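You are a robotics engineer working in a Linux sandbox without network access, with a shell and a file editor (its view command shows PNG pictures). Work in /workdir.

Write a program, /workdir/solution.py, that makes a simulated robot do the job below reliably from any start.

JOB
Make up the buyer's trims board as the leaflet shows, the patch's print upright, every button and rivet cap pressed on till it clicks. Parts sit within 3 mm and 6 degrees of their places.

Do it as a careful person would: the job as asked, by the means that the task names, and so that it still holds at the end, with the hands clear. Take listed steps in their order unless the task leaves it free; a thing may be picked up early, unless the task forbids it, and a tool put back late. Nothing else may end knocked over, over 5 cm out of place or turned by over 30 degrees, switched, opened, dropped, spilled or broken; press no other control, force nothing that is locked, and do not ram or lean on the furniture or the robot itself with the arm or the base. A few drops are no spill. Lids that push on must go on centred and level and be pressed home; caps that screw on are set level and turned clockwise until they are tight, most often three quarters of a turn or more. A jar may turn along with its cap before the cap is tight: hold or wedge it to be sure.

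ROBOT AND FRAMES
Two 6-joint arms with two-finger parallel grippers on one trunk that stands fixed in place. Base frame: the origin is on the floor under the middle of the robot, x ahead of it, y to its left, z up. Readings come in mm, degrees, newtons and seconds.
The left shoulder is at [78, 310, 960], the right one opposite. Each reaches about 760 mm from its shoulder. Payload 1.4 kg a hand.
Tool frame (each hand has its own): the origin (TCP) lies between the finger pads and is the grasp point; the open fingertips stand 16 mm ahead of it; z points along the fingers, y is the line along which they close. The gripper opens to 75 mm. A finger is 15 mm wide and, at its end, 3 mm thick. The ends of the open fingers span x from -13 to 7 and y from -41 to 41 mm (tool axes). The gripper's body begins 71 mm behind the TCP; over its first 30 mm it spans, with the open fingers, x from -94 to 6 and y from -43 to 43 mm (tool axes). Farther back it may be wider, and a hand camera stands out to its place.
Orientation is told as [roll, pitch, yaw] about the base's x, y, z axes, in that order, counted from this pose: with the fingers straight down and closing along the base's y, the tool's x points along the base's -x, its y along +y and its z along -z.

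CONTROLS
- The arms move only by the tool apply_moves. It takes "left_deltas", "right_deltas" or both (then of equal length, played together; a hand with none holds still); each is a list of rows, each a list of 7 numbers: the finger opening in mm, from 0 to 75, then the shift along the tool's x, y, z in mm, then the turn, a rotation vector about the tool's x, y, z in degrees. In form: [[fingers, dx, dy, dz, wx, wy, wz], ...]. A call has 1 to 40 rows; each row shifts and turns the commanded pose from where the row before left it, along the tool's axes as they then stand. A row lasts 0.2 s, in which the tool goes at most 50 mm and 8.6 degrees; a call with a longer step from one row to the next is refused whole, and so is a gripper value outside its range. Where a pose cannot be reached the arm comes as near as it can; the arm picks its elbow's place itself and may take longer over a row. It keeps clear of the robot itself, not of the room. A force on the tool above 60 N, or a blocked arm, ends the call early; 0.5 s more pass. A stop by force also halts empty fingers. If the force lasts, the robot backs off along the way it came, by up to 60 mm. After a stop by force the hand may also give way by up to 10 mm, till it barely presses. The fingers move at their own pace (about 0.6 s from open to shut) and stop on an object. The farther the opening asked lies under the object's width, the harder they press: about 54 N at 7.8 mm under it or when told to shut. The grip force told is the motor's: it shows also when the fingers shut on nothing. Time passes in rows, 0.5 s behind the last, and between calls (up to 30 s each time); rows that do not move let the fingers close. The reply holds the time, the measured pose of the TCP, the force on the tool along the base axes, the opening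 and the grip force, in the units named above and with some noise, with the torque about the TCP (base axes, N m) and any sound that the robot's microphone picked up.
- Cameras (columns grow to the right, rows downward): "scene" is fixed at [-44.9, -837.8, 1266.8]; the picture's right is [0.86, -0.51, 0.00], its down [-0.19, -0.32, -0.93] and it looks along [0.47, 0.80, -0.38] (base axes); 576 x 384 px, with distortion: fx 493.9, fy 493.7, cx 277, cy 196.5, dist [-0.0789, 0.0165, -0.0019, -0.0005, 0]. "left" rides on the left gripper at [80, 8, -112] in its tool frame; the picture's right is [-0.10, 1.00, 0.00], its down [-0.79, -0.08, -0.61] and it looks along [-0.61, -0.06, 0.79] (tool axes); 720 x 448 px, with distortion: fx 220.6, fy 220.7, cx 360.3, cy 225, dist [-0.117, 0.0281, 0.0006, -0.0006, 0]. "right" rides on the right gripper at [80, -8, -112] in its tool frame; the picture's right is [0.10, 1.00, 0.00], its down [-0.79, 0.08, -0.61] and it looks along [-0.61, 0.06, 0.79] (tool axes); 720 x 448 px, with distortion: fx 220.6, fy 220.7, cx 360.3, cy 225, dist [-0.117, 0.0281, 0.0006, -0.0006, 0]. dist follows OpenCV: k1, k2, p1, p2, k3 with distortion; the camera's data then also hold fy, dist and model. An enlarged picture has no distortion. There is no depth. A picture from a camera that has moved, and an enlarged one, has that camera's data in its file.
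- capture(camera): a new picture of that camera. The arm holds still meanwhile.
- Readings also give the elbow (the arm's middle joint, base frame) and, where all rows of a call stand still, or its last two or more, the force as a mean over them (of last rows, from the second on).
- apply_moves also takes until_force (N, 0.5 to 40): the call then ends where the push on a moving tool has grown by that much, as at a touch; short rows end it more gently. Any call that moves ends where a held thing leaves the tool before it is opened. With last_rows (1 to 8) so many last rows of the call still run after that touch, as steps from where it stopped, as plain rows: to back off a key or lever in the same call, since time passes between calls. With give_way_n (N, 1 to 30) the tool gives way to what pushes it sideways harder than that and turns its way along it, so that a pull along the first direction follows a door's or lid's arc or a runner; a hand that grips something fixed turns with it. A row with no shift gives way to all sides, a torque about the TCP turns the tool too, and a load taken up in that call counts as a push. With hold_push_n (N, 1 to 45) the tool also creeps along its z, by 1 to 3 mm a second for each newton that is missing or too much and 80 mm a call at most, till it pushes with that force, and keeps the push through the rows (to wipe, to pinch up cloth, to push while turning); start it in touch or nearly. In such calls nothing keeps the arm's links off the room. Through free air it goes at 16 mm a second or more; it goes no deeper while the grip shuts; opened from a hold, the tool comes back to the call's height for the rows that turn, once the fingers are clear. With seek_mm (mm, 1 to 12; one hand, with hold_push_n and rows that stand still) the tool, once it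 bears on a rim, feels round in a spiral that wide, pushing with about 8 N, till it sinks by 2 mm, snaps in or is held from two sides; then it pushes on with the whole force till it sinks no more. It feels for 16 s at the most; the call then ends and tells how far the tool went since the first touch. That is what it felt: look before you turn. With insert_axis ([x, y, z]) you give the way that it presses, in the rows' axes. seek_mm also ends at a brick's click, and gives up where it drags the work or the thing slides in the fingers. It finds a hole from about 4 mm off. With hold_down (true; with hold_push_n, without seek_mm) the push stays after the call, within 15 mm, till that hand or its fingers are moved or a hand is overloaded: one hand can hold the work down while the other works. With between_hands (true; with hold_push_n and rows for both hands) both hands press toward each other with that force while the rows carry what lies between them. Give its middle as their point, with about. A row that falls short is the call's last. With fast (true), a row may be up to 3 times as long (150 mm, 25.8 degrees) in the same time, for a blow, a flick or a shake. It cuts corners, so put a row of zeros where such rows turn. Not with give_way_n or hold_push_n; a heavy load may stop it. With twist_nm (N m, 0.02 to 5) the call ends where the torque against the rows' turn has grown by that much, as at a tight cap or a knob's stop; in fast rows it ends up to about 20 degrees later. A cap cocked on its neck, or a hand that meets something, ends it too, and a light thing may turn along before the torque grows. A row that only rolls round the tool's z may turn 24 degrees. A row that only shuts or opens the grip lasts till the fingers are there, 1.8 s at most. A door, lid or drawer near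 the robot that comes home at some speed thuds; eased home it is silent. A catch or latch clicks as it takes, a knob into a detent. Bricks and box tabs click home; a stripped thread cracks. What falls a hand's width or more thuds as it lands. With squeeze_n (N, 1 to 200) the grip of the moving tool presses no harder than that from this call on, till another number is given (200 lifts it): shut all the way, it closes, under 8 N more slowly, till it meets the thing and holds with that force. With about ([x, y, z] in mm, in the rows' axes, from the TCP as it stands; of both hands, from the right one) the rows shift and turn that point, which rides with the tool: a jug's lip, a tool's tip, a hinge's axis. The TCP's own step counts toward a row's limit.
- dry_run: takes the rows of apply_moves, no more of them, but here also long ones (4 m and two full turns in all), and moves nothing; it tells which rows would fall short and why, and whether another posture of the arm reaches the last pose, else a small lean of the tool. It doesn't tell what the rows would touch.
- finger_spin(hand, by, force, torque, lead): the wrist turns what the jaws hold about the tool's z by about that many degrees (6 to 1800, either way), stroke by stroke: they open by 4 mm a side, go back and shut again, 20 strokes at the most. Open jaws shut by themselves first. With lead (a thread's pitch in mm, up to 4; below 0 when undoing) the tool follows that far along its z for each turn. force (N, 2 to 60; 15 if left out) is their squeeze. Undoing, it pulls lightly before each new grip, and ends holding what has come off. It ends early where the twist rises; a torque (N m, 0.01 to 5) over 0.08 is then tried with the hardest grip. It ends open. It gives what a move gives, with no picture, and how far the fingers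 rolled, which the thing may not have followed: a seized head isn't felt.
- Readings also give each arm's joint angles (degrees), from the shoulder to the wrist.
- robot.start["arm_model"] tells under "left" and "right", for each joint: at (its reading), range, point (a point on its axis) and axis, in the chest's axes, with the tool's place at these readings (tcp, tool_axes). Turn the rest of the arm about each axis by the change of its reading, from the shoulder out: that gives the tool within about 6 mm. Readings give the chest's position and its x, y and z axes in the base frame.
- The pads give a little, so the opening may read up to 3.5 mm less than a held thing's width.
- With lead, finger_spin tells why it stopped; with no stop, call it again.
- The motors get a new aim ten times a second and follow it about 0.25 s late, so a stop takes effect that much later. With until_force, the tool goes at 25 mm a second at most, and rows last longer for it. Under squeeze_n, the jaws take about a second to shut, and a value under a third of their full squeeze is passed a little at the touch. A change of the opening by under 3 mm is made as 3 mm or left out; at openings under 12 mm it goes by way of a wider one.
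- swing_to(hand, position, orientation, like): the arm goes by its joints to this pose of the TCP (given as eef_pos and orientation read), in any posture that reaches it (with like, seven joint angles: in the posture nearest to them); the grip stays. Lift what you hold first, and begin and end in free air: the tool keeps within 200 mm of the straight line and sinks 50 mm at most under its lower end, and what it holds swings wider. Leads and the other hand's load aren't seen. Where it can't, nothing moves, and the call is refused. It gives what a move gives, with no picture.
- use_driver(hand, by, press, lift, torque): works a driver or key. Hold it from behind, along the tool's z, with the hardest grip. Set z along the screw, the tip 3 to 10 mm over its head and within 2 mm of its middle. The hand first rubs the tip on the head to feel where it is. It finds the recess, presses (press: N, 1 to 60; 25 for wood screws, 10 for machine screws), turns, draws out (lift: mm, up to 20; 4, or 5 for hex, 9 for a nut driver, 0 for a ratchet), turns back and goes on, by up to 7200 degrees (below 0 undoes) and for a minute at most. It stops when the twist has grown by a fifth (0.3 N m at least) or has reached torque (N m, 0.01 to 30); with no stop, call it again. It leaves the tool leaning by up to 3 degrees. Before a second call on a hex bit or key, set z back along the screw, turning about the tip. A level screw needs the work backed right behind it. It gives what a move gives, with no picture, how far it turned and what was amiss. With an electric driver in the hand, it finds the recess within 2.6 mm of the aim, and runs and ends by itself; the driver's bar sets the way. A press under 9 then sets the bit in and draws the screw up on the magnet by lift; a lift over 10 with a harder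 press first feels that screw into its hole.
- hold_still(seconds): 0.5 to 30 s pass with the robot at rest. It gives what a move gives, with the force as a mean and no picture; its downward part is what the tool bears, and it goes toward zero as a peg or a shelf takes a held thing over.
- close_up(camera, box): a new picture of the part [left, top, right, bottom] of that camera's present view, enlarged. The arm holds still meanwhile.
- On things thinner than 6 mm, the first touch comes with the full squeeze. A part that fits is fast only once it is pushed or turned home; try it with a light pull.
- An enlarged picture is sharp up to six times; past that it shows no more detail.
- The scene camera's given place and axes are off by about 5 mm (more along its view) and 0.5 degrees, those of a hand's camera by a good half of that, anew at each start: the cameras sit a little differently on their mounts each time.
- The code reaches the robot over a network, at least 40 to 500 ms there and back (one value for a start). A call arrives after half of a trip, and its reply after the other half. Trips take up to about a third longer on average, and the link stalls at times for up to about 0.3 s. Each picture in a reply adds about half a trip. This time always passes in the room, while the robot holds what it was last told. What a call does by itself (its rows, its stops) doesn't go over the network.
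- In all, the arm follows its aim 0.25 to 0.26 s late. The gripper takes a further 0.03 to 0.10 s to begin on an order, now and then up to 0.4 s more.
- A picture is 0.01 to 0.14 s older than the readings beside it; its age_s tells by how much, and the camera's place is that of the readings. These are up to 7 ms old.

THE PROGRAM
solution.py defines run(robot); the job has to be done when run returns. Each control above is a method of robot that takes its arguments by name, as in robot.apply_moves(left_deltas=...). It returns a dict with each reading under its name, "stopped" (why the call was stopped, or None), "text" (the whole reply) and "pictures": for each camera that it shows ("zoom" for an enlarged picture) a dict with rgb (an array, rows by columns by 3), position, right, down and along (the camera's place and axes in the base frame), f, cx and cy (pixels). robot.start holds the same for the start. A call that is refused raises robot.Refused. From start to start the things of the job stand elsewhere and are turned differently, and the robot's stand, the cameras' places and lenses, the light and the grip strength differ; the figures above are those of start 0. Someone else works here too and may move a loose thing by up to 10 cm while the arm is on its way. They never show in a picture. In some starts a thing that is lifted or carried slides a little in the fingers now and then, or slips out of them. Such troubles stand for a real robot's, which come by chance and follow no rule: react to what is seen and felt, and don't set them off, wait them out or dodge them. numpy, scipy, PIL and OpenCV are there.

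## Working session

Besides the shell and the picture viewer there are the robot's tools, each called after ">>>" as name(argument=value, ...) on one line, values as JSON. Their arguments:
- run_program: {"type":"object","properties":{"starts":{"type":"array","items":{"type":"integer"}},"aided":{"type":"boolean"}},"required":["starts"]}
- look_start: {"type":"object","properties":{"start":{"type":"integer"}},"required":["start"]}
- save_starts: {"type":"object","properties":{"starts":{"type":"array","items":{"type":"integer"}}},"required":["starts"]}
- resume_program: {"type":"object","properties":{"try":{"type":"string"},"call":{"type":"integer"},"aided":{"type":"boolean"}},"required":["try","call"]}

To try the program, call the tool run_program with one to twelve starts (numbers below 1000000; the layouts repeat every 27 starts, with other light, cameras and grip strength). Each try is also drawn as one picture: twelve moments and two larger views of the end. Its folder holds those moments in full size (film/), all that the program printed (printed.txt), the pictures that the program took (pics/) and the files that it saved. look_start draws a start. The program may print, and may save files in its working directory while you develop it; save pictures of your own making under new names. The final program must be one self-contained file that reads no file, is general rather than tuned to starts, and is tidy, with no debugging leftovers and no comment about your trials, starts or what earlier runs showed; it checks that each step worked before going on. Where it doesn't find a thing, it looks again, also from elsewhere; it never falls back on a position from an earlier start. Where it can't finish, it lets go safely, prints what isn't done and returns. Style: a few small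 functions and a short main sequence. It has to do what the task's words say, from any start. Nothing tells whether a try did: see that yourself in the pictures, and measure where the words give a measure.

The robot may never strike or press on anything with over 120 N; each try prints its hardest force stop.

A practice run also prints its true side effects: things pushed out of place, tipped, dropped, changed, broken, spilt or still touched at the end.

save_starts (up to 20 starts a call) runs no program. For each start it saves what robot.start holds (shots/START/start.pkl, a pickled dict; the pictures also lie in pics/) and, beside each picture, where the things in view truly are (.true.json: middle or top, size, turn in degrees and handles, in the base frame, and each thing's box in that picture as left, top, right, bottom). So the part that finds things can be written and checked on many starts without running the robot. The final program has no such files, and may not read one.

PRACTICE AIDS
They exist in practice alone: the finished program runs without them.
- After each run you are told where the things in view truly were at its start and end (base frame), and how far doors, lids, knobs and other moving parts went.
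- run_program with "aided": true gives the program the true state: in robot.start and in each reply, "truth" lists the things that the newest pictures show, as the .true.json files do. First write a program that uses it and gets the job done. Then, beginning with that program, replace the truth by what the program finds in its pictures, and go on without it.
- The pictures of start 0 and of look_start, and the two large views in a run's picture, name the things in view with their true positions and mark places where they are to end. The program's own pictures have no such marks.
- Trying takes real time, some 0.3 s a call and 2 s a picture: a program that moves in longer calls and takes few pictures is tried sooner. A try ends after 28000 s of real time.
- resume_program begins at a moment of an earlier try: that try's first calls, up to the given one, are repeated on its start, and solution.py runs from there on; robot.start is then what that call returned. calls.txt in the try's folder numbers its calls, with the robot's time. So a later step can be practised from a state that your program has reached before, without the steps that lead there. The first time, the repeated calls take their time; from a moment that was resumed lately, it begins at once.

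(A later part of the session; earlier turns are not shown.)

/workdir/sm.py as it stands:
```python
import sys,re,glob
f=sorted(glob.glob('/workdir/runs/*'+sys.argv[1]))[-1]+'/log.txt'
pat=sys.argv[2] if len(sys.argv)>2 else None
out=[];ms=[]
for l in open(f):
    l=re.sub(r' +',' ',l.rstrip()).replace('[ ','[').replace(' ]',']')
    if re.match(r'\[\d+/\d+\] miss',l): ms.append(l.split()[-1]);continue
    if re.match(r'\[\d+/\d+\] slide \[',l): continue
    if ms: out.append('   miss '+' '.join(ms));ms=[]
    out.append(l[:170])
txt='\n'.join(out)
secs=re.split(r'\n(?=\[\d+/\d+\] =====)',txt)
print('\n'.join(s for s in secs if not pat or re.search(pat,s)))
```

>>> run_program(starts=[217,218,219,221,223,224,228,230,232,234,235,240])

```text
start 217: the program ran to its end; ended at 1541 s after 906 calls; force stops 0; side effects: none; picture: runs/047_start217/film.png
truly, at the start (base frame, mm): trims board middle [448.0, 88.0, 767.0], turned 161.0 degrees; button fly sample middle [539.0, 477.0, 767.0], turned -84.0 degrees; zip sample middle [545.0, 413.0, 769.0], turned -84.0 degrees; waistband patch middle [605.0, 335.0, 767.0], turned -84.0 degrees; pocket sample middle [511.0, 324.0, 767.0], turned -84.0 degrees; sample spool middle [558.0, -87.0, 775.0], turned -79.0 degrees; sample spool middle [587.0, -234.0, 775.0], turned -79.0 degrees; fly button middle [470.0, -207.0, 770.0], turned -79.0 degrees; fly button middle [450.0, -109.0, 770.0], turned -79.0 degrees; fly button middle [480.0, -256.0, 770.0], turned -79.0 degrees; fly button middle [460.0, -158.0, 770.0], turned -79.0 degrees; rivet board middle [524.0, -171.0, 758.0], turned -79.0 degrees; sample rest middle [547.0, 393.0, 756.0], turned -84.0 degrees
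truly, at the end (base frame, mm): trims board middle [456.0, 100.0, 767.0], turned 148.0 degrees; button fly sample middle [532.0, 45.0, 762.0], turned 148.0 degrees; zip sample middle [486.0, 74.0, 764.0], turned 148.0 degrees; waistband patch middle [380.0, 83.0, 762.0], turned 148.0 degrees; pocket sample middle [452.0, 134.0, 762.0], turned 149.0 degrees; sample spool middle [381.0, 154.0, 778.0], turned -54.0 degrees; sample spool middle [406.0, 195.0, 778.0], turned -36.0 degrees; fly button middle [504.0, -1.0, 769.0], turned -68.0 degrees; fly button middle [523.0, 30.0, 769.0], turned -79.0 degrees; fly button middle [542.0, 60.0, 769.0], turned -54.0 degrees; fly button middle [561.0, 91.0, 769.0], turned -70.0 degrees; rivet cap middle [451.0, 17.0, 768.0], turned -78.0 degrees; rivet cap middle [523.0, 131.0, 768.0], turned -62.0 degrees; rivet cap middle [404.0, 68.0, 768.0], turned -48.0 degrees; rivet cap middle [356.0, 98.0, 768.0], turned -46.0 degrees; rivet cap middle [457.0, 107.0, 768.0], turned -47.0 degrees
The board is made up.

start 218: the program ran to its end; ended at 1456 s after 849 calls; force stops 0; side effects: none; picture: runs/047_start218/film.png
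truly, at the start (base frame, mm): trims board middle [414.0, 114.0, 758.0], turned 163.0 degrees; button fly sample middle [403.0, 507.0, 758.0], turned -80.0 degrees; zip sample middle [415.0, 443.0, 760.0], turned -80.0 degrees; waistband patch middle [481.0, 370.0, 758.0], turned -80.0 degrees; pocket sample middle [388.0, 352.0, 758.0], turned -80.0 degrees; sample spool middle [573.0, -90.0, 766.0], turned -76.0 degrees; sample spool middle [610.0, -235.0, 766.0], turned -76.0 degrees; fly button middle [491.0, -214.0, 761.0], turned -76.0 degrees; fly button middle [467.0, -117.0, 761.0], turned -76.0 degrees; fly button middle [503.0, -262.0, 761.0], turned -76.0 degrees; fly button middle [479.0, -165.0, 761.0], turned -76.0 degrees; sample rest middle [418.0, 423.0, 747.0], turned -80.0 degrees; leaflet middle [705.0, 195.0, 871.0], turned -87.0 degrees; rivet board middle [543.0, -175.0, 749.0], turned -76.0 degrees
truly, at the end (base frame, mm): trims board middle [424.0, 182.0, 758.0], turned 161.0 degrees; button fly sample middle [511.0, 146.0, 753.0], turned 161.0 degrees; zip sample middle [460.0, 163.0, 755.0], turned 161.0 degrees; waistband patch middle [355.0, 148.0, 753.0], turned 161.0 degrees; pocket sample middle [413.0, 215.0, 753.0], turned 161.0 degrees; sample spool middle [339.0, 217.0, 769.0], turned -42.0 degrees; sample spool middle [355.0, 262.0, 769.0], turned -23.0 degrees; fly button middle [494.0, 95.0, 760.0], turned -57.0 degrees; fly button middle [506.0, 129.0, 760.0], turned -68.0 degrees; fly button middle [517.0, 164.0, 760.0], turned -41.0 degrees; fly button middle [529.0, 198.0, 760.0], turned -57.0 degrees; rivet cap middle [439.0, 100.0, 759.0], turned -65.0 degrees; rivet cap middle [482.0, 227.0, 759.0], turned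 -49.0 degrees; rivet cap middle [382.0, 139.0, 759.0], turned -40.0 degrees; rivet cap middle [328.0, 157.0, 759.0], turned -26.0 degrees; rivet cap middle [424.0, 189.0, 759.0], turned -46.0 degrees
The board is made up.

start 219: the program ran to its end; ended at 1868 s after 971 calls; force stops 1, the hardest at 60 N; side effects: none; picture: runs/047_start219/film.png
truly, at the start (base frame, mm): trims board middle [590.0, -61.0, 750.0], turned -93.0 degrees; button fly sample middle [549.0, 328.0, 750.0], turned -85.0 degrees; zip sample middle [555.0, 263.0, 752.0], turned -85.0 degrees; waistband patch middle [613.0, 184.0, 750.0], turned -85.0 degrees; pocket sample middle [520.0, 176.0, 749.0], turned -85.0 degrees; sample spool middle [549.0, -286.0, 758.0], turned -93.0 degrees; sample spool middle [540.0, -436.0, 758.0], turned -93.0 degrees; fly button middle [433.0, -380.0, 753.0], turned -93.0 degrees; fly button middle [439.0, -280.0, 753.0], turned -93.0 degrees; fly button middle [430.0, -430.0, 753.0], turned -93.0 degrees; fly button middle [436.0, -330.0, 753.0], turned -93.0 degrees; rivet cap middle [494.0, -283.0, 752.0], turned -93.0 degrees; rivet cap middle [491.0, -333.0, 752.0], turned -93.0 degrees; rivet cap middle [488.0, -383.0, 752.0], turned -93.0 degrees; rivet cap middle [485.0, -433.0, 752.0], turned -93.0 degrees; rivet cap middle [546.0, -336.0, 752.0], turned -93.0 degrees
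truly, at the end (base frame, mm): trims board middle [584.0, -56.0, 750.0], turned -102.0 degrees; button fly sample middle [608.0, 34.0, 745.0], turned -102.0 degrees; zip sample middle [597.0, -19.0, 747.0], turned -102.0 degrees; waistband patch middle [626.0, -121.0, 745.0], turned -102.0 degrees; pocket sample middle [549.0, -71.0, 745.0], turned -102.0 degrees; sample spool middle [559.0, -145.0, 761.0], turned -81.0 degrees; sample spool middle [512.0, -135.0, 761.0], turned -59.0 degrees; fly button middle [661.0, 24.0, 752.0], turned -51.0 degrees; fly button middle [626.0, 31.0, 752.0], turned -64.0 degrees; fly button middle [591.0, 38.0, 752.0], turned -40.0 degrees; fly button middle [555.0, 45.0, 752.0], turned -51.0 degrees; rivet cap middle [663.0, -32.0, 751.0], turned -72.0 degrees; rivet cap middle [532.0, -5.0, 751.0], turned -54.0 degrees; rivet cap middle [632.0, -93.0, 751.0], turned -64.0 degrees; rivet cap middle [621.0, -149.0, 751.0], turned -61.0 degrees; rivet cap middle [577.0, -58.0, 751.0], turned -54.0 degrees
The board is made up.

start 221: the program ran to its end; ended at 1484 s after 854 calls; force stops 1, the hardest at 60 N; side effects: none; picture: runs/047_start221/film.png
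truly, at the start (base frame, mm): trims board middle [501.0, 56.0, 767.0], turned -78.0 degrees; button fly sample middle [394.0, 443.0, 767.0], turned -65.0 degrees; zip sample middle [422.0, 384.0, 769.0], turned -65.0 degrees; waistband patch middle [505.0, 330.0, 767.0], turned -65.0 degrees; pocket sample middle [421.0, 291.0, 766.0], turned -65.0 degrees; sample spool middle [598.0, -148.0, 775.0], turned -66.0 degrees; sample spool middle [659.0, -285.0, 775.0], turned -66.0 degrees; fly button middle [538.0, -285.0, 770.0], turned -66.0 degrees; fly button middle [498.0, -193.0, 770.0], turned -66.0 degrees; fly button middle [559.0, -330.0, 770.0], turned -66.0 degrees; fly button middle [518.0, -239.0, 770.0], turned -66.0 degrees; rivet cap middle [548.0, -171.0, 769.0], turned -66.0 degrees; rivet cap middle [568.0, -216.0, 769.0], turned -66.0 degrees; rivet cap middle [588.0, -262.0, 769.0], turned -66.0 degrees; rivet cap middle [609.0, -308.0, 769.0], turned -66.0 degrees; rivet cap middle [618.0, -194.0, 769.0], turned -66.0 degrees
truly, at the end (base frame, mm): trims board middle [484.0, 77.0, 767.0], turned -77.0 degrees; button fly sample middle [468.0, 169.0, 762.0], turned -77.0 degrees; zip sample middle [480.0, 116.0, 764.0], turned -77.0 degrees; waistband patch middle [550.0, 36.0, 762.0], turned -77.0 degrees; pocket sample middle [460.0, 49.0, 762.0], turned -77.0 degrees; sample spool middle [499.0, -14.0, 778.0], turned -42.0 degrees; sample spool middle [453.0, -25.0, 778.0], turned -24.0 degrees; fly button middle [521.0, 182.0, 769.0], turned -19.0 degrees; fly button middle [486.0, 174.0, 769.0], turned -30.0 degrees; fly button middle [451.0, 165.0, 769.0], turned -11.0 degrees; fly button middle [416.0, 157.0, 769.0], turned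 -20.0 degrees; rivet cap middle [546.0, 133.0, 768.0], turned -38.0 degrees; rivet cap middle [416.0, 102.0, 768.0], turned -26.0 degrees; rivet cap middle [544.0, 64.0, 768.0], turned -34.0 degrees; rivet cap middle [557.0, 8.0, 768.0], turned -42.0 degrees; rivet cap middle [479.0, 73.0, 768.0], turned -39.0 degrees
The board is made up.

start 223: the program ran to its end; ended at 1315 s after 823 calls; force stops 0; side effects: none; picture: runs/047_start223/film.png
truly, at the start (base frame, mm): trims board middle [531.0, 94.0, 753.0], turned -95.0 degrees; button fly sample middle [561.0, 466.0, 753.0], turned -84.0 degrees; zip sample middle [568.0, 402.0, 755.0], turned -84.0 degrees; waistband patch middle [629.0, 324.0, 753.0], turned -84.0 degrees; pocket sample middle [535.0, 314.0, 753.0], turned -84.0 degrees; sample spool middle [586.0, -131.0, 761.0], turned -115.0 degrees; sample spool middle [523.0, -267.0, 761.0], turned -115.0 degrees; fly button middle [444.0, -175.0, 756.0], turned -115.0 degrees; fly button middle [486.0, -85.0, 756.0], turned -115.0 degrees; fly button middle [423.0, -221.0, 756.0], turned -115.0 degrees; fly button middle [465.0, -130.0, 756.0], turned -115.0 degrees; rivet cap middle [536.0, -108.0, 755.0], turned -115.0 degrees; rivet cap middle [515.0, -153.0, 755.0], turned -115.0 degrees; rivet cap middle [494.0, -199.0, 755.0], turned -115.0 degrees; rivet cap middle [473.0, -244.0, 755.0], turned -115.0 degrees; rivet cap middle [544.0, -222.0, 755.0], turned -115.0 degrees
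truly, at the end (base frame, mm): trims board middle [502.0, 103.0, 753.0], turned -116.0 degrees; button fly sample middle [547.0, 185.0, 748.0], turned -116.0 degrees; zip sample middle [523.0, 137.0, 750.0], turned -116.0 degrees; waistband patch middle [526.0, 30.0, 748.0], turned -116.0 degrees; pocket sample middle [467.0, 96.0, 748.0], turned -115.0 degrees; sample spool middle [456.0, 24.0, 764.0], turned -107.0 degrees; sample spool middle [412.0, 44.0, 764.0], turned -87.0 degrees; fly button middle [596.0, 162.0, 755.0], turned -97.0 degrees; fly button middle [564.0, 178.0, 755.0], turned -107.0 degrees; fly button middle [531.0, 193.0, 755.0], turned -85.0 degrees; fly button middle [499.0, 209.0, 755.0], turned -89.0 degrees; rivet cap middle [585.0, 108.0, 754.0], turned -108.0 degrees; rivet cap middle [464.0, 166.0, 754.0], turned -90.0 degrees; rivet cap middle [540.0, 56.0, 754.0], turned -99.0 degrees; rivet cap middle [515.0, 4.0, 754.0], turned -90.0 degrees; rivet cap middle [495.0, 103.0, 754.0], turned -80.0 degrees
The board is made up.

start 224: the program ran to its end; ended at 1193 s after 717 calls; force stops 0; side effects: none; picture: runs/047_start224/film.png
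truly, at the start (base frame, mm): trims board middle [431.0, 125.0, 763.0], turned 167.0 degrees; button fly sample middle [561.0, 480.0, 763.0], turned -100.0 degrees; zip sample middle [550.0, 416.0, 765.0], turned -100.0 degrees; waistband patch middle [587.0, 325.0, 763.0], turned -100.0 degrees; pocket sample middle [494.0, 341.0, 763.0], turned -100.0 degrees; sample spool middle [560.0, -99.0, 771.0], turned -119.0 degrees; sample spool middle [488.0, -231.0, 771.0], turned -119.0 degrees; fly button middle [416.0, -134.0, 766.0], turned -119.0 degrees; fly button middle [463.0, -46.0, 766.0], turned -119.0 degrees; fly button middle [392.0, -178.0, 766.0], turned -119.0 degrees; fly button middle [439.0, -90.0, 766.0], turned -119.0 degrees; rivet cap middle [440.0, -204.0, 765.0], turned -119.0 degrees; rivet board middle [480.0, -141.0, 754.0], turned -119.0 degrees; sample rest middle [546.0, 396.0, 753.0], turned -100.0 degrees
truly, at the end (base frame, mm): trims board middle [434.0, 138.0, 763.0], turned 155.0 degrees; button fly sample middle [516.0, 91.0, 758.0], turned 155.0 degrees; zip sample middle [467.0, 115.0, 760.0], turned 155.0 degrees; waistband patch middle [361.0, 111.0, 758.0], turned 155.0 degrees; pocket sample middle [426.0, 173.0, 758.0], turned 155.0 degrees; sample spool middle [353.0, 183.0, 774.0], turned -90.0 degrees; sample spool middle [374.0, 226.0, 774.0], turned -74.0 degrees; fly button middle [494.0, 43.0, 766.0], turned -115.0 degrees; fly button middle [509.0, 76.0, 766.0], turned -120.0 degrees; fly button middle [524.0, 108.0, 766.0], turned -107.0 degrees; fly button middle [540.0, 141.0, 766.0], turned -106.0 degrees; rivet cap middle [439.0, 54.0, 765.0], turned -115.0 degrees; rivet cap middle [496.0, 176.0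, 765.0], turned -96.0 degrees; rivet cap middle [387.0, 99.0, 765.0], turned -90.0 degrees; rivet cap middle [335.0, 123.0, 765.0], turned -82.0 degrees; rivet cap middle [434.0, 144.0, 765.0], turned -78.0 degrees
The board is made up.

start 228: the program ran to its end; ended at 1619 s after 982 calls; force stops 0; side effects: none; picture: runs/047_start228/film.png
truly, at the start (base frame, mm): trims board middle [562.0, -124.0, 765.0], turned -97.0 degrees; button fly sample middle [668.0, 257.0, 765.0], turned -134.0 degrees; zip sample middle [622.0, 210.0, 767.0], turned -134.0 degrees; waistband patch middle [600.0, 114.0, 765.0], turned -134.0 degrees; pocket sample middle [536.0, 177.0, 765.0], turned -134.0 degrees; sample spool middle [540.0, -364.0, 773.0], turned -121.0 degrees; sample spool middle [463.0, -493.0, 773.0], turned -121.0 degrees; fly button middle [394.0, -394.0, 768.0], turned -121.0 degrees; fly button middle [445.0, -308.0, 768.0], turned -121.0 degrees; fly button middle [369.0, -437.0, 768.0], turned -121.0 degrees; fly button middle [419.0, -351.0, 768.0], turned -121.0 degrees; rivet cap middle [492.0, -336.0, 767.0], turned -121.0 degrees; rivet cap middle [467.0, -379.0, 767.0], turned -121.0 degrees; rivet cap middle [441.0, -422.0, 767.0], turned -121.0 degrees; rivet cap middle [416.0, -465.0, 767.0], turned -121.0 degrees; rivet cap middle [514.0, -407.0, 767.0], turned -121.0 degrees
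truly, at the end (base frame, mm): trims board middle [552.0, -113.0, 765.0], turned -98.0 degrees; button fly sample middle [570.0, -21.0, 760.0], turned -98.0 degrees; zip sample middle [562.0, -75.0, 762.0], turned -98.0 degrees; waistband patch middle [598.0, -176.0, 760.0], turned -97.0 degrees; pocket sample middle [519.0, -132.0, 760.0], turned -98.0 degrees; sample spool middle [533.0, -203.0, 776.0], turned -92.0 degrees; sample spool middle [486.0, -197.0, 776.0], turned -68.0 degrees; fly button middle [624.0, -28.0, 767.0], turned -69.0 degrees; fly button middle [588.0, -24.0, 767.0], turned -82.0 degrees; fly button middle [553.0, -19.0, 767.0], turned -55.0 degrees; fly button middle [517.0, -14.0, 767.0], turned -69.0 degrees; rivet cap middle [629.0, -84.0, 766.0], turned -86.0 degrees; rivet cap middle [497.0, -66.0, 766.0], turned -66.0 degrees; rivet cap middle [603.0, -147.0, 766.0], turned -74.0 degrees; rivet cap middle [595.0, -204.0, 766.0], turned -70.0 degrees; rivet cap middle [545.0, -116.0, 766.0], turned -83.0 degrees
The board is made up.

start 230: the program ran to its end; ended at 1308 s after 902 calls; force stops 0; side effects: none; picture: runs/047_start230/film.png
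truly, at the start (base frame, mm): trims board middle [543.0, -37.0, 767.0], turned 89.0 degrees; button fly sample middle [646.0, 337.0, 767.0], turned -103.0 degrees; zip sample middle [631.0, 274.0, 769.0], turned -103.0 degrees; waistband patch middle [663.0, 180.0, 767.0], turned -103.0 degrees; pocket sample middle [570.0, 202.0, 767.0], turned -103.0 degrees; sample spool middle [541.0, -233.0, 775.0], turned -75.0 degrees; sample spool middle [580.0, -377.0, 775.0], turned -75.0 degrees; fly button middle [461.0, -358.0, 770.0], turned -75.0 degrees; fly button middle [435.0, -261.0, 770.0], turned -75.0 degrees; fly button middle [474.0, -406.0, 770.0], turned -75.0 degrees; fly button middle [448.0, -310.0, 770.0], turned -75.0 degrees; rivet board middle [512.0, -318.0, 758.0], turned -75.0 degrees
truly, at the end (base frame, mm): trims board middle [596.0, -2.0, 767.0], turned 99.0 degrees; button fly sample middle [645.0, 345.0, 767.0], turned -101.0 degrees; zip sample middle [632.0, 281.0, 769.0], turned -101.0 degrees; waistband patch middle [667.0, 188.0, 767.0], turned -101.0 degrees; pocket sample middle [617.0, 53.0, 768.0], turned 80.0 degrees; sample spool middle [541.0, -233.0, 775.0], turned -75.0 degrees; sample spool middle [580.0, -377.0, 775.0], turned -75.0 degrees; fly button middle [461.0, -358.0, 770.0], turned -75.0 degrees; fly button middle [435.0, -261.0, 770.0], turned -75.0 degrees; fly button middle [474.0, -406.0, 770.0], turned -75.0 degrees; fly button middle [448.0, -310.0, 770.0], turned -75.0 degrees; rivet cap middle [488.0, -247.0, 769.0], turned -75.0 degrees; rivet cap middle [567.0, -329.0, 769.0], turned -75.0 degrees; rivet board middle [512.0, -318.0, 758.0], turned -75.0 degrees
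GIVEN UP the pocket cannot be got home
Stopped: the pocket cannot be got home
Not done: pocket, patch, zip, fly, gold button, silver button, black button, red button, rivet cap, rivet cap, rivet cap, rivet cap, rivet cap, rivet cap, spool, spool

start 232: the program ran to its end; ended at 1703 s after 1059 calls; force stops 0; side effects: none; picture: runs/047_start232/film.png
truly, at the start (base frame, mm): trims board middle [450.0, 56.0, 751.0], turned -88.0 degrees; button fly sample middle [587.0, 426.0, 751.0], turned -95.0 degrees; zip sample middle [582.0, 361.0, 753.0], turned -95.0 degrees; waistband patch middle [627.0, 273.0, 751.0], turned -95.0 degrees; pocket sample middle [532.0, 280.0, 751.0], turned -95.0 degrees; sample spool middle [638.0, -228.0, 759.0], turned -126.0 degrees; sample spool middle [550.0, -349.0, 759.0], turned -126.0 degrees; fly button middle [490.0, -244.0, 754.0], turned -126.0 degrees; fly button middle [549.0, -163.0, 754.0], turned -126.0 degrees; fly button middle [461.0, -285.0, 754.0], turned -126.0 degrees; fly button middle [520.0, -204.0, 754.0], turned -126.0 degrees; rivet board middle [553.0, -259.0, 742.0], turned -126.0 degrees; sample rest middle [580.0, 341.0, 740.0], turned -95.0 degrees; seat bush middle [607.0, 541.0, 745.0], turned -97.0 degrees; seat bush middle [614.0, 600.0, 745.0], turned -97.0 degrees
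truly, at the end (base frame, mm): trims board middle [502.0, 32.0, 751.0], turned -69.0 degrees; button fly sample middle [474.0, 121.0, 746.0], turned -69.0 degrees; zip sample middle [493.0, 71.0, 748.0], turned -70.0 degrees; waistband patch middle [572.0, 0.0, 746.0], turned -69.0 degrees; pocket sample middle [485.0, 3.0, 746.0], turned -71.0 degrees; sample spool middle [528.0, -56.0, 762.0], turned -83.0 degrees; sample spool middle [483.0, -74.0, 762.0], turned -66.0 degrees; fly button middle [525.0, 141.0, 753.0], turned -71.0 degrees; fly button middle [492.0, 128.0, 753.0], turned -77.0 degrees; fly button middle [458.0, 115.0, 753.0], turned -56.0 degrees; fly button middle [424.0, 103.0, 753.0], turned -65.0 degrees; rivet cap middle [557.0, 95.0, 752.0], turned -74.0 degrees; rivet cap middle [431.0, 48.0, 752.0], turned -64.0 degrees; rivet cap middle [563.0, 26.0, 752.0], turned -75.0 degrees; rivet cap middle [583.0, -27.0, 752.0], turned -74.0 degrees; rivet cap middle [498.0, 27.0, 752.0], turned -80.0 degrees
The board is made up.

start 234: the program ran to its end; ended at 1532 s after 974 calls; force stops 0; side effects: none; picture: runs/047_start234/film.png
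truly, at the start (base frame, mm): trims board middle [427.0, 149.0, 758.0], turned 13.0 degrees; button fly sample middle [527.0, 528.0, 758.0], turned -106.0 degrees; zip sample middle [510.0, 466.0, 760.0], turned -106.0 degrees; waistband patch middle [537.0, 371.0, 758.0], turned -106.0 degrees; pocket sample middle [447.0, 396.0, 758.0], turned -106.0 degrees; sample spool middle [544.0, -68.0, 766.0], turned -105.0 degrees; sample spool middle [505.0, -212.0, 766.0], turned -105.0 degrees; fly button middle [412.0, -135.0, 762.0], turned -105.0 degrees; fly button middle [438.0, -39.0, 762.0], turned -105.0 degrees; fly button middle [399.0, -184.0, 762.0], turned -105.0 degrees; fly button middle [425.0, -87.0, 762.0], turned -105.0 degrees; rivet board middle [476.0, -127.0, 749.0], turned -105.0 degrees
truly, at the end (base frame, mm): trims board middle [423.0, 158.0, 758.0], turned 16.0 degrees; button fly sample middle [332.0, 136.0, 753.0], turned 16.0 degrees; zip sample middle [382.0, 151.0, 755.0], turned 16.0 degrees; waistband patch middle [459.0, 226.0, 753.0], turned 16.0 degrees; pocket sample middle [452.0, 137.0, 753.0], turned 15.0 degrees; sample spool middle [512.0, 178.0, 769.0], turned -80.0 degrees; sample spool middle [526.0, 132.0, 769.0], turned -69.0 degrees; fly button middle [316.0, 189.0, 761.0], turned -57.0 degrees; fly button middle [326.0, 154.0, 761.0], turned -71.0 degrees; fly button middle [336.0, 120.0, 761.0], turned -59.0 degrees; fly button middle [346.0, 85.0, 761.0], turned -73.0 degrees; rivet cap middle [364.0, 217.0, 760.0], turned -69.0 degrees; rivet cap middle [402.0, 88.0, 760.0], turned -75.0 degrees; rivet cap middle [433.0, 218.0, 760.0], turned -64.0 degrees; rivet cap middle [487.0, 234.0, 760.0], turned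 -62.0 degrees; rivet cap middle [428.0, 153.0, 760.0], turned -76.0 degrees
The board is made up.

start 235: the program ran to its end; ended at 1165 s after 688 calls; force stops 0; side effects: none; picture: runs/047_start235/film.png
truly, at the start (base frame, mm): trims board middle [346.0, 136.0, 764.0], turned 170.0 degrees; button fly sample middle [474.0, 463.0, 764.0], turned -90.0 degrees; zip sample middle [474.0, 398.0, 766.0], turned -90.0 degrees; waistband patch middle [527.0, 314.0, 764.0], turned -90.0 degrees; pocket sample middle [432.0, 313.0, 764.0], turned -90.0 degrees; sample spool middle [519.0, -180.0, 772.0], turned -127.0 degrees; sample spool middle [429.0, -300.0, 772.0], turned -127.0 degrees; fly button middle [371.0, -194.0, 767.0], turned -127.0 degrees; fly button middle [430.0, -114.0, 767.0], turned -127.0 degrees; fly button middle [341.0, -234.0, 767.0], turned -127.0 degrees; fly button middle [400.0, -154.0, 767.0], turned -127.0 degrees; rivet cap middle [415.0, -227.0, 766.0], turned -127.0 degrees; rivet cap middle [385.0, -267.0, 766.0], turned -127.0 degrees; rivet board middle [434.0, -210.0, 755.0], turned -127.0 degrees; sample rest middle [475.0, 378.0, 753.0], turned -90.0 degrees; leaflet middle [722.0, 142.0, 877.0], turned -94.0 degrees
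truly, at the end (base frame, mm): trims board middle [348.0, 142.0, 764.0], turned 166.0 degrees; button fly sample middle [437.0, 113.0, 759.0], turned 167.0 degrees; zip sample middle [384.0, 126.0, 761.0], turned 166.0 degrees; waistband patch middle [280.0, 102.0, 759.0], turned 166.0 degrees; pocket sample middle [332.0, 176.0, 759.0], turned 166.0 degrees; sample spool middle [259.0, 170.0, 775.0], turned -84.0 degrees; sample spool middle [271.0, 216.0, 775.0], turned -66.0 degrees; fly button middle [424.0, 61.0, 766.0], turned -114.0 degrees; fly button middle [433.0, 96.0, 766.0], turned -118.0 degrees; fly button middle [442.0, 131.0, 766.0], turned -101.0 degrees; fly button middle [450.0, 166.0, 766.0], turned -102.0 degrees; rivet cap middle [369.0, 62.0, 765.0], turned -107.0 degrees; rivet cap middle [401.0, 192.0, 765.0], turned -96.0 degrees; rivet cap middle [309.0, 95.0, 765.0], turned -91.0 degrees; rivet cap middle [253.0, 109.0, 765.0], turned -78.0 degrees; rivet cap middle [346.0, 149.0, 765.0], turned -85.0 degrees
The board is made up.

start 240: the program ran to its end; ended at 2429 s after 1359 calls; force stops 0; side effects: none; picture: runs/047_start240/film.png
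truly, at the start (base frame, mm): trims board middle [457.0, 30.0, 752.0], turned 22.0 degrees; button fly sample middle [434.0, 385.0, 752.0], turned -71.0 degrees; zip sample middle [456.0, 324.0, 754.0], turned -71.0 degrees; waistband patch middle [533.0, 262.0, 752.0], turned -71.0 degrees; pocket sample middle [444.0, 231.0, 752.0], turned -71.0 degrees; sample spool middle [588.0, -168.0, 760.0], turned -85.0 degrees; sample spool middle [601.0, -318.0, 760.0], turned -85.0 degrees; fly button middle [487.0, -277.0, 756.0], turned -85.0 degrees; fly button middle [479.0, -178.0, 756.0], turned -85.0 degrees; fly button middle [492.0, -327.0, 756.0], turned -85.0 degrees; fly button middle [483.0, -228.0, 756.0], turned -85.0 degrees; rivet cap middle [533.0, -173.0, 755.0], turned -85.0 degrees; rivet cap middle [538.0, -223.0, 755.0], turned -85.0 degrees; rivet cap middle [542.0, -273.0, 755.0], turned -85.0 degrees; rivet cap middle [546.0, -323.0, 755.0], turned -85.0 degrees; rivet board middle [545.0, -247.0, 743.0], turned -85.0 degrees
truly, at the end (base frame, mm): trims board middle [460.0, 26.0, 752.0], turned 12.0 degrees; button fly sample middle [367.0, 13.0, 747.0], turned 12.0 degrees; zip sample middle [418.0, 24.0, 749.0], turned 12.0 degrees; waistband patch middle [501.0, 91.0, 747.0], turned 12.0 degrees; pocket sample middle [487.0, 1.0, 747.0], turned 12.0 degrees; sample spool middle [551.0, 40.0, 763.0], turned -74.0 degrees; sample spool middle [560.0, -7.0, 763.0], turned -62.0 degrees; fly button middle [355.0, 65.0, 755.0], turned -51.0 degrees; fly button middle [363.0, 30.0, 755.0], turned -68.0 degrees; fly button middle [370.0, -5.0, 755.0], turned -52.0 degrees; fly button middle [378.0, -40.0, 755.0], turned -69.0 degrees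; rivet cap middle [405.0, 89.0, 754.0], turned -67.0 degrees; rivet cap middle [433.0, -42.0, 754.0], turned -72.0 degrees; rivet cap middle [474.0, 86.0, 754.0], turned -61.0 degrees; rivet cap middle [530.0, 98.0, 754.0], turned -54.0 degrees; rivet cap middle [464.0, 21.0, 754.0], turned -67.0 degrees
The board is made up.
```

```bash
cd /workdir; python3 st.py 047 | head -17; python3 sm.py 047_start230 | cut -c1-150 | head -150
```

```text
047_start217 g9 g4 g4 g4 P42 P42 P33 P42 P42 P33 | troubles 0
047_start218 g4 g4 g9 g4 P16 g15 P24 P16 P24 P16 | troubles 0
047_start219 P42 P33 P33 P33 g15 g9 P24 g15 P16 g15 | troubles 0
047_start221 P24 P33 g15 g15 g9 P10 g9 g15 P0 g15 | troubles 1
047_start223 g15 g15 P24 P16 P10 g9 P5 g4 g4 g9 | troubles 0
047_start224 g4 g4 g4 g4 P5 g15 g4 g4 P5 g4 | troubles 0
047_start228 P42 P42 P0 P42 g15 P10 g15 P10 P10 g9 | troubles 0
047_start230  | troubles 21
047_start232 P16 P24 P16 g15 P33 P42 P33 P42 P42 P42 | troubles 1
047_start234 g4 g4 g4 g9 P10 P16 P16 P24 P10 g0 | troubles 2
047_start235 g9 g15 g9 g9 P10 g15 g9 g4 g0 g15 g0 | troubles 0
047_start240 P33 P33 P33 P33 P33 P42 P33 P42 P42 P42 | troubles 0
pocket tries {1: 11} low sd [0.62 0.64 2.47] z [ 2.95  7.72 10.5 ] q [0.22 0.91] h1 [0.25 0.94 0.02] [0.91 0.61 1.53]
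patch tries {1: 11} low sd [0.36 0.57 2.47] z [-0.66  3.87  7.19] q [0.8  0.89] h1 [0.04 0.01 0.28] [0.36 0.11 0.4 ]
zip tries {1: 11} low sd [0.44 0.51 1.09] z [0.23 2.45 3.35] q [0.57 0.94] h1 [ 0.07  0.17 -1.23] [0.06 0.48 0.3 ]
fly tries {1: 7, 2: 4} low sd [0.81 0.65 2.86] z [0.38 3.77 8.9 ] q [-1.    0.95] h1 [0.   0.25 0.07] [0.05 0.48 0.26]
gold tries {1: 10, 5: 1} low sd [1.04 0.93 1.72] z [0.63 1.4  5.06] q [0.85 0.95] h1 [-0.01 -0.01  0.27] [0.19 0.07 0.21]
[0/4] calib [0.16 -2.83 -0.16] [0.]
[0/8] calib [0.1 -2.82 -0.07] [0.01]
[0/12] calib [0.11 -2.82 -0.08] [0.01]
[0/16] calib [0.13 -2.82 -0.07] [0.]
[0/22] calib [3.41 0.64 -3.] [0.07]
[0/26] calib [3.34 0.66 -2.87] [0.07]
[0/30] calib [3.35 0.66 -2.89] [0.07]
[0/34] calib [3.34 0.64 -2.88] [0.08]
[4/40] orient [0.95 0.87 0.34 0.55 0.59 0.22 0.32 0.36]
[9/45] orient [0.85 0.24 0.77 0.16 0.85 0.9 0.77 0.28]
[14/52] orient [0.69 0.45 0.9 0.44 0.69 0.5 0.9 0.89]
[15/53] survey [(array([0., 0., 0.]), 0), (array([542., -41., 759.]), 87), (array([627., 246., 745.]), -105), (array([514., -311., 752.]), -72)]
[15/54] tones [5.34 0.1 0.21 5.77 0.02 -0.02 4.86 0.02 -0.03 5.49 0.42 0.05]
[15/54] tones [5.58 0.17 0.18 5.14 -0.04 -0.18]
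[15/54] ===== pocket [22. -24.]
[15/54] ===== work trims board 1301
[19/62] way [-120. -40. 0.]
[19/62] grip right yaw 300 tilt 25 9.0
   miss 4.35 1.3 1.17 0.35
[25/76] gripped [-0.77 -0.09 -0.27] 3.1
[36/98] slid [-126.84 -40.25 -0.] [-3.51 -2.15 0.36] 90 [4.8 1.1 2.1]
[39/110] spot [261.52 -58.24 754.36] 180 31.900132431078617 142
[39/110] grip left yaw 90 tilt 15 17.1
   miss 3.88 0.64 2.39 2.9 1.42 3.07 1.75
[47/135] pinch 54.8 53.0
[47/137] pinch 55.7 56.1
[47/139] pinch 55.0 55.2
[47/139] gripped [0.1 -0.62 -0.19] 55.2
[47/153] grip right yaw -90 tilt 5 1.9
   miss 2.62 0.28 1.18 1.11
[52/172] pinch 54.8 56.1
[52/174] pinch 54.1 54.2
[52/174] gripped [0.11 -0.18 0.33] 54.2
[56/181] held q0.97 [-0.06 0.55 1.18] [1.8 0.8 -0.4] 54.2
[56/181] (trouble) the right arm cannot reach there
[56/181] TROUBLE the right arm cannot reach there
[57/184] (trouble) the right arm cannot reach there
[57/184] TROUBLE the right arm cannot reach there
[59/191] spot [293.58 -111.06 754.97] 20 67.92017626528809 141
[63/211] hunted [1. -1.89 -2.41] 18 1
[63/211] ===== work trims board 1185
[64/221] way [-40. -40. 0.]
[64/221] grip right yaw 315 tilt 15 2.2
   miss 2.72 0.61 0.47
[68/235] gripped [-0.69 -0.59 -0.6] 3.1
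[75/249] slid [-48.26 -44.22 0.] [-2.08 -2.28 -0.15] 90 [4.2 4.9 3.7]
[76/253] grip right yaw -90 tilt 10 8.8
   miss 2.22 0.32 10.87 10.96
[81/267] (trouble) something is in the way of the right hand
[81/267] TROUBLE something is in the way of the right hand
[86/278] hunted [-0.39 0.49 -0.43] 18 0
[86/278] grip left yaw -90 tilt 15 14.4
   miss 1.0 10.31 4.82 4.41 10.04 9.82 11.82 10.11 10.63
[96/304] (trouble) the left hand does not come to rest where it should
[96/304] TROUBLE the left hand does not come to rest where it should
[101/316] hunted [0.94 -1.56 0.38] 18 0
[101/316] grip left yaw -90 tilt 15 14.6
   miss 1.16 0.76 10.41 4.46 8.99 10.73 9.52 10.68 10.64 10.25
[112/344] (trouble) the left hand does not come to rest where it should
[112/344] TROUBLE the left hand does not come to rest where it should
[117/356] hunted [0.23 -0.16 0.43] 18 1
[117/356] grip right yaw -90 tilt 10 8.0
   miss 1.1 0.54 10.81
[121/368] (trouble) something is in the way of the right hand
[121/368] TROUBLE something is in the way of the right hand
[126/379] hunted [-1.51 1.68 -0.23] 18 0
[126/379] grip left yaw -90 tilt 15 14.4
   miss 0.99 10.5 10.34 9.54
[131/395] (trouble) something is in the way of the left hand
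[131/395] TROUBLE something is in the way of the left hand
[136/407] hunted [1.21 -1.36 0.03] 18 0
[136/407] grip right yaw -90 tilt 10 8.2
   miss 1.44 0.58 10.93
[140/419] (trouble) something is in the way of the right hand
[140/419] TROUBLE something is in the way of the right hand
[145/430] hunted [0.24 -0.35 -0.44] 18 0
[145/430] grip left yaw -90 tilt 15 14.6
   miss 1.08 0.47 9.85 9.75 10.73 9.91 10.14 10.66 10.41 10.46
[156/458] (trouble) the left hand does not come to rest where it should
[156/458] TROUBLE the left hand does not come to rest where it should
[161/470] hunted [-1.37 1.73 0.55] 18 0
[161/470] grip right yaw -90 tilt 10 8.9
   miss 1.61 0.56 10.78
[165/482] (trouble) something is in the way of the right hand
[165/482] TROUBLE something is in the way of the right hand
[170/493] hunted [1.19 -1.56 0.12] 18 0
[170/493] grip left yaw -90 tilt 15 14.7
   miss 1.05 1.53 0.59 10.44 4.33 4.67 8.96 11.23 9.18 9.7 10.41
[182/523] (trouble) the left hand does not come to rest where it should
[182/523] TROUBLE the left hand does not come to rest where it should
[187/535] hunted [0.36 -0.37 -0.45] 18 0
[187/535] grip right yaw -90 tilt 10 8.2
   miss 0.98 11.1
[190/545] (trouble) something is in the way of the right hand
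[190/545] TROUBLE something is in the way of the right hand
[195/556] hunted [-1.47 1.85 0.23] 18 0
[195/556] grip left yaw -90 tilt 15 14.5
   miss 0.58 9.23 8.81 10.12 10.24 10.4 10.39 8.97 10.58
[205/582] (trouble) the left hand does not come to rest where it should
[205/582] TROUBLE the left hand does not come to rest where it should
[210/594] hunted [1.05 -1.56 0.06] 18 0
[210/594] grip right yaw -90 tilt 10 8.4
   miss 1.95 0.4 11.03
[214/606] (trouble) something is in the way of the right hand
[214/606] TROUBLE something is in the way of the right hand
[219/617] hunted [0.17 0.04 -0.05] 18 0
[219/617] grip left yaw -90 tilt 15 14.7
   miss 1.22 1.71 0.97 10.47 9.73 8.56 4.07 8.57 8.92 5.45 10.78
[231/647] (trouble) the left hand does not come to rest where it should
[231/647] TROUBLE the left hand does not come to rest where it should
[236/659] hunted [-1.24 1.77 -0.03] 18 0
[236/659] grip right yaw -90 tilt 10 9.4
   miss 1.35 0.37 10.95
[240/671] (trouble) something is in the way of the right hand
[240/671] TROUBLE something is in the way of the right hand
[245/682] hunted [1.29 -1.6 0.25] 18 1
[245/682] grip left yaw -90 tilt 15 14.9
   miss 1.28 0.51 10.29 8.68 2.69 3.62 8.01 9.02 10.61 8.89
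[256/710] (trouble) the left hand does not come to rest where it should
[256/710] TROUBLE the left hand does not come to rest where it should
[261/722] hunted [-0. -0.41 -0.34] 18 0
[261/722] grip right yaw -90 tilt 10 8.8
   miss 1.66 0.44 10.82 10.14
[266/736] (trouble) something is in the way of the right hand
[266/736] TROUBLE something is in the way of the right hand
[271/747] hunted [-1.29 1.87 -0.41] 17 0
[271/747] grip left yaw -90 tilt 15 14.6
   miss 0.92 9.19 8.58 2.33 9.41 10.27 2.37
[279/772] TEXT apply_moves stopped in row 3 (left hand): the held thing left the tool; the commanded pose is now the measured one
[279/772] (trouble) the left arm stopped in row 3 (left hand): the held thing le
[279/773] pinch 54.8 53.0
[279/775] pinch 55.7 56.1
[279/777] pinch 55.0 55.2
[279/777] gripped [1.1 -0.98 0.25] 55.2
[281/783] held q0.34 [3.31 0.82 -4.] [16.5 -5.7 7.3] 55.2
[281/783] (trouble) the pocket does not sit well in the fingers
[281/783] TROUBLE the pocket does not sit well in the fingers
[284/790] held q0.22 [0.32 6.58 2.71] [16.3 6.8 9.] 55.2
[284/790] (trouble) the pocket does not sit well in the fingers
[284/790] TROUBLE the pocket does not sit well in the fingers
[286/798] spot [283.54 -126.85 747.48] 20 35.435661259001805 149
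[302/825] hunted [169.01 140.74 15.35] 91 10
[302/825] grip left yaw -90 tilt 15 14.8
[305/835] TROUBLE the pocket is not where it was expected
[305/835] GIVEN UP the pocket cannot be got home
[305/836] ===== put back trims board [-175.1 -84.48 0.]
[306/845] way [160. 40. 0.]
[306/845] grip left yaw 240 tilt 35 24.7
   miss 3.52 1.64 1.49 0.54 2.89 1.61 0.95
[314/867] gripped [1.23 -0.78 -0.08] 3.1
```

```bash
cd /workdir && cat w.py; python3 w.py 047_start230 63,64,77,80,81,89
```

```text
from v import *
r=sys.argv[1] if sys.argv[1]!='.' else None;vs=[]
for grp in sys.argv[2:]:
    v=None
    for n in grp.split(','):
        d=loadfit(int(n),r);v=v or d['views'][0];draw(v,d['shape'],d['T0'],(255,255,0));draw(v,d['shape'],d['T']);print(n,d['name'],round(d['q'],2),d['T0'][:3,3].round(),round(yaw_of(d['T0'])),d['T'][:3,3].round(),round(yaw_of(d['T'])),round(slope_of(d['T']),1))
    v.im[cv2.dilate(v.free,np.ones((2,2)))>v.free]=(255,0,0);vs.append(v)
show(vs,min(len(vs),2),1)
63 pocket 0.96 [ 294. -114.  753.] 18 [ 294. -114.  753.] 18 0.6
64 trims board 0.97 [469.  11. 767.] 91 [475. -10. 757.] 87 0.9
77 pocket 0.97 [ 294. -114.  753.] 18 [ 295. -101.  751.] 18 8.9
80 pocket 0.95 [ 293. -109.  752.] 18 [ 294. -110.  751.] 18 9.2
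81 pocket 0.96 [ 294. -110.  751.] 18 [ 293. -109.  750.] 18 9.2
89 pocket 0.99 [ 300. -128.  749.] 14 [ 300. -129.  748.] 14 2.5
```

View /tmp/a.png

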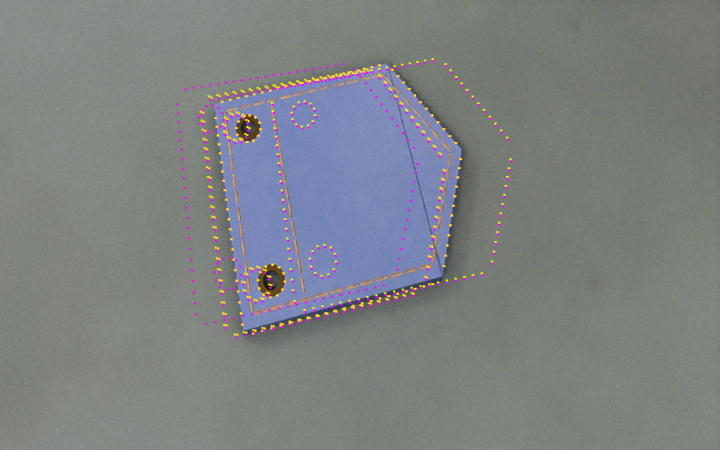

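```bash
cd /workdir && python3 w.py 047_start230 76 77 81 280 >/dev/null
```

```text
(no output)
```

View /tmp/a.png

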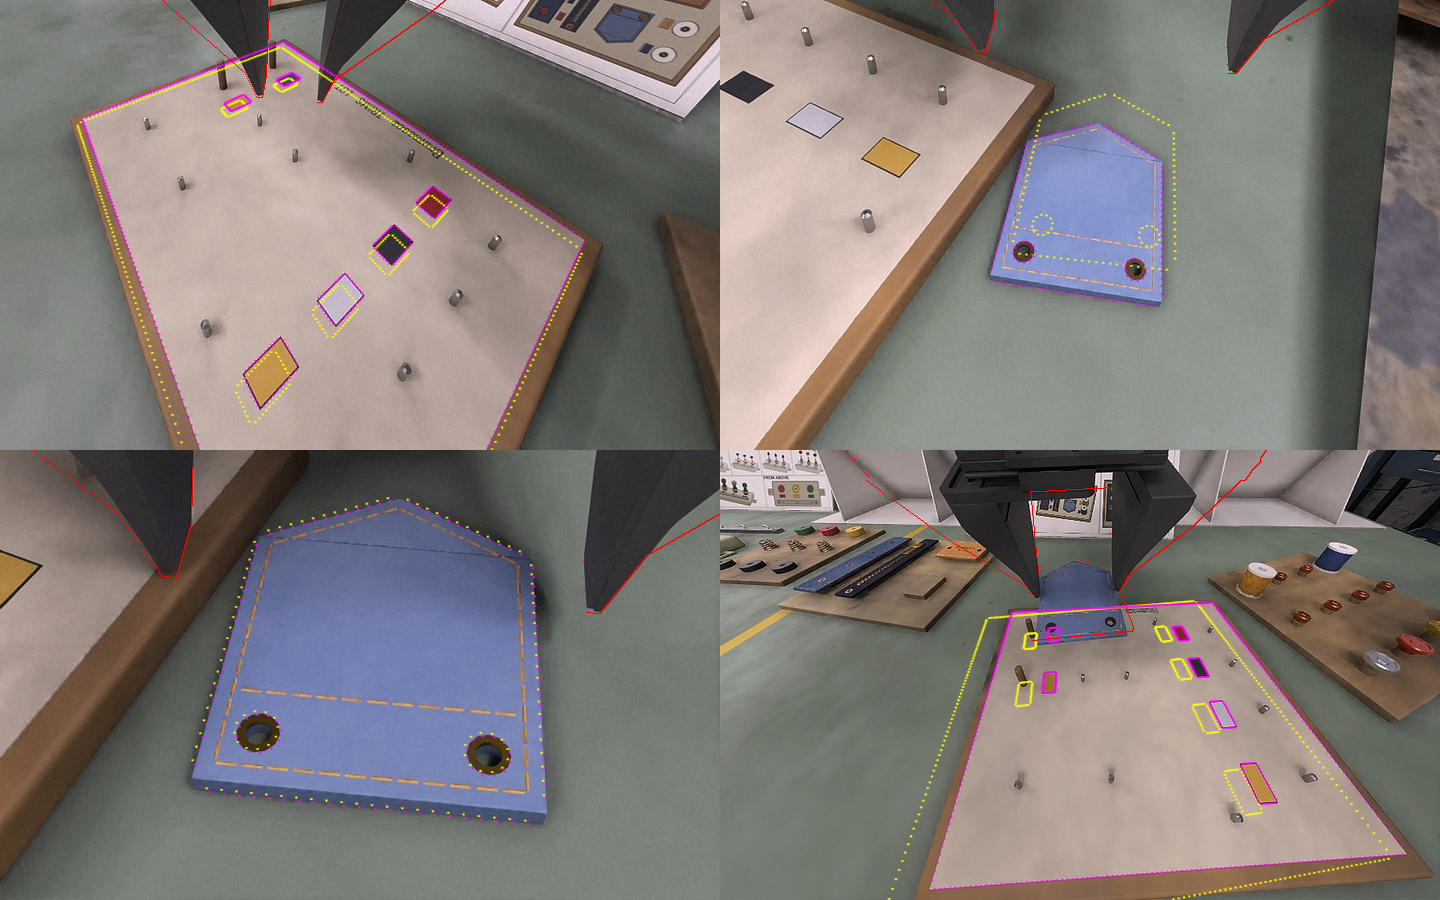

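```bash
cd /workdir && for s in 221 232 234; do echo "#### $s"; python3 sm.py 047_start$s TROUBLE | cut -c1-140 | grep -v "push" | head -60; done; echo "#### 240"; grep "=====" runs/047_start240/log.txt | cut -c1-60 | tr '\n' ' '; grep -h stopped runs/047_start219/log.txt | cut -c1-250
```

```text
#### 221
[92/257] ===== gold button [-94. 60.]
[92/257] grip right yaw 0 tilt 25 10.2
   miss 3.28 0.7 0.88
[96/272] gripped [-1.33 0.24 -0.28] 17.5
[98/278] held q0.94 [-0.28 -0.05 -0.07] 17.5
   miss 4.47 0.27
[102/285] held q0.92 [-0.2 -0.01 0.14] 17.5
[102/285] lowered [0.32 1.63 4.14] 0
   miss 2.02 3.29 0.52
[107/294] held q0.91 [-0.29 -0.02 0.27] 17.5
[107/294] lowered [2.59 -0.17 5.05] 0
   miss 1.72 2.79 1.36
[112/303] held q0.89 [0.05 -0. 0.] 17.5
[112/303] lowered [-1.26 2.52 5.07] 0
   miss 3.04 3.43 2.88 1.62 0.82
[119/316] held q0.91 [-0.15 -0.01 0.12] 17.5
[119/316] lowered [2.03 0.15 5.05] 0
[119/316] (trouble) the gold button does not go over its pins
[119/316] TROUBLE the gold button does not go over its pins
[122/324] held q0.93 [-0.07 -0.01 0.03] 17.5
   miss 1.51 2.01 0.81
[127/333] held q0.89 [-0.1 0. 0.07] 17.5
[127/333] lowered [-0.02 0.2 3.34] 0
[129/342] seat [-0.79 0.84 0.86]
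[129/343] grip left yaw 0 tilt 10 0.1
   miss 3.09 0.97
[132/358] TEXT apply_moves heard: snap
#### 232
[15/54] ===== work trims board 1165
[16/63] way [-60. -60. 0.]
[16/63] grip left yaw 330 tilt 10 0.4
   miss 21.84
[22/73] no swing
[23/75] (trouble) the left arm cannot reach there
[23/75] TROUBLE the left arm cannot reach there
[28/85] hunted [-2.33 -1.99 2.63] -95 0
#### 234
[88/318] ===== fly [-94. 6.]
[89/326] spot [318.45 310.63 741.28] 0 15.443639191005218 176
[89/326] grip left yaw 90 tilt 20 5.8
   miss 1.36 1.17 0.39
[93/341] gripped [-2.14 0.45 -0.97] 39.0
[93/354] grip left yaw -90 tilt 5 0.6
   miss 0.48 0.91
[96/367] gripped [0.46 1.26 0.33] 39.0
[96/370] TEXT swing_to stopped (left hand): the held thing left the tool; the commanded pose is now the measured one
[96/370] (trouble) the left arm stopped (left hand): the held thing left the to
[96/370] TROUBLE the left arm stopped (left hand): the held thing left the tool; the commanded pose is now the measured one
[99/377] held q-1.00 [-0. 0. -0.] [-0. 0. -0.] 0.0
[99/377] (trouble) the fly does not sit well in the fingers
[99/377] TROUBLE the fly does not sit well in the fingers
[113/394] hunted [46.86 106.81 -75.86] 2 7
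[113/394] grip left yaw -90 tilt 5 0.5
   miss 1.75 0.28 0.99
[117/409] gripped [-1.06 1.98 0.08] 39.0
[119/415] held q0.85 [-0.01 1.39 0.12] [-0.3 -0.2 0.2] 39.0
   miss 2.12 1.76 0.65
[128/424] held q0.81 [0.05 -0.08 0.1] [-0. -2.2 -0.1] 39.0
[128/424] lowered [0.56 0.66 0.53 0.53 0.66 0.86] 0.7
[130/429] seat [0.55 0.84 -1.15 0.49 0.84 -0.54]
#### 240
[15/54] ===== pocket [ 22. -24.] [20/95] ===== work trims board 157 [47/178] ===== patch [55. 55.] [61/216] ===== zip [-40.   6.] [80/294] ===== fly [-94.   6.] [101/373] ===== gold button [-94.  60.] [127/475] ===== silver button [-94.  24.] [165/628] ===== black button [-94. -12.] [197/749] ===== red button [-94. -48.] [230/879] ===== rivet cap [-40.  73.] [244/934] ===== rivet cap [-40. -61.] [259/992] ===== rivet cap [26.5 55. ] [274/1049] ===== rivet cap [83.5 55. ] [293/1113] ===== rivet cap [ 3. -6.] [318/1203] ===== rivet cap [41. -6.] [334/1261] ===== spool [92. -6.] [347/1296] ===== spool [ 92. -54.] [359/1325] ===== put back trims board [-19.48 -45.69   0.  ] [122/354] TEXT apply_moves stopped in row 11 (right hand): the arm was blocked (hand on something outside); the commanded pose is now the measured one
[122/354]   (trouble) the right arm stopped in row 11 (right hand): the arm was bl
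[154/482] TEXT apply_moves stopped in row 9 (left hand): the force on the tool passed its limit at 60 N (the readings are from after the stop); the commanded pose is now the measured one
[154/482]   (trouble) the left arm stopped in row 9 (left hand): the force on the 
```

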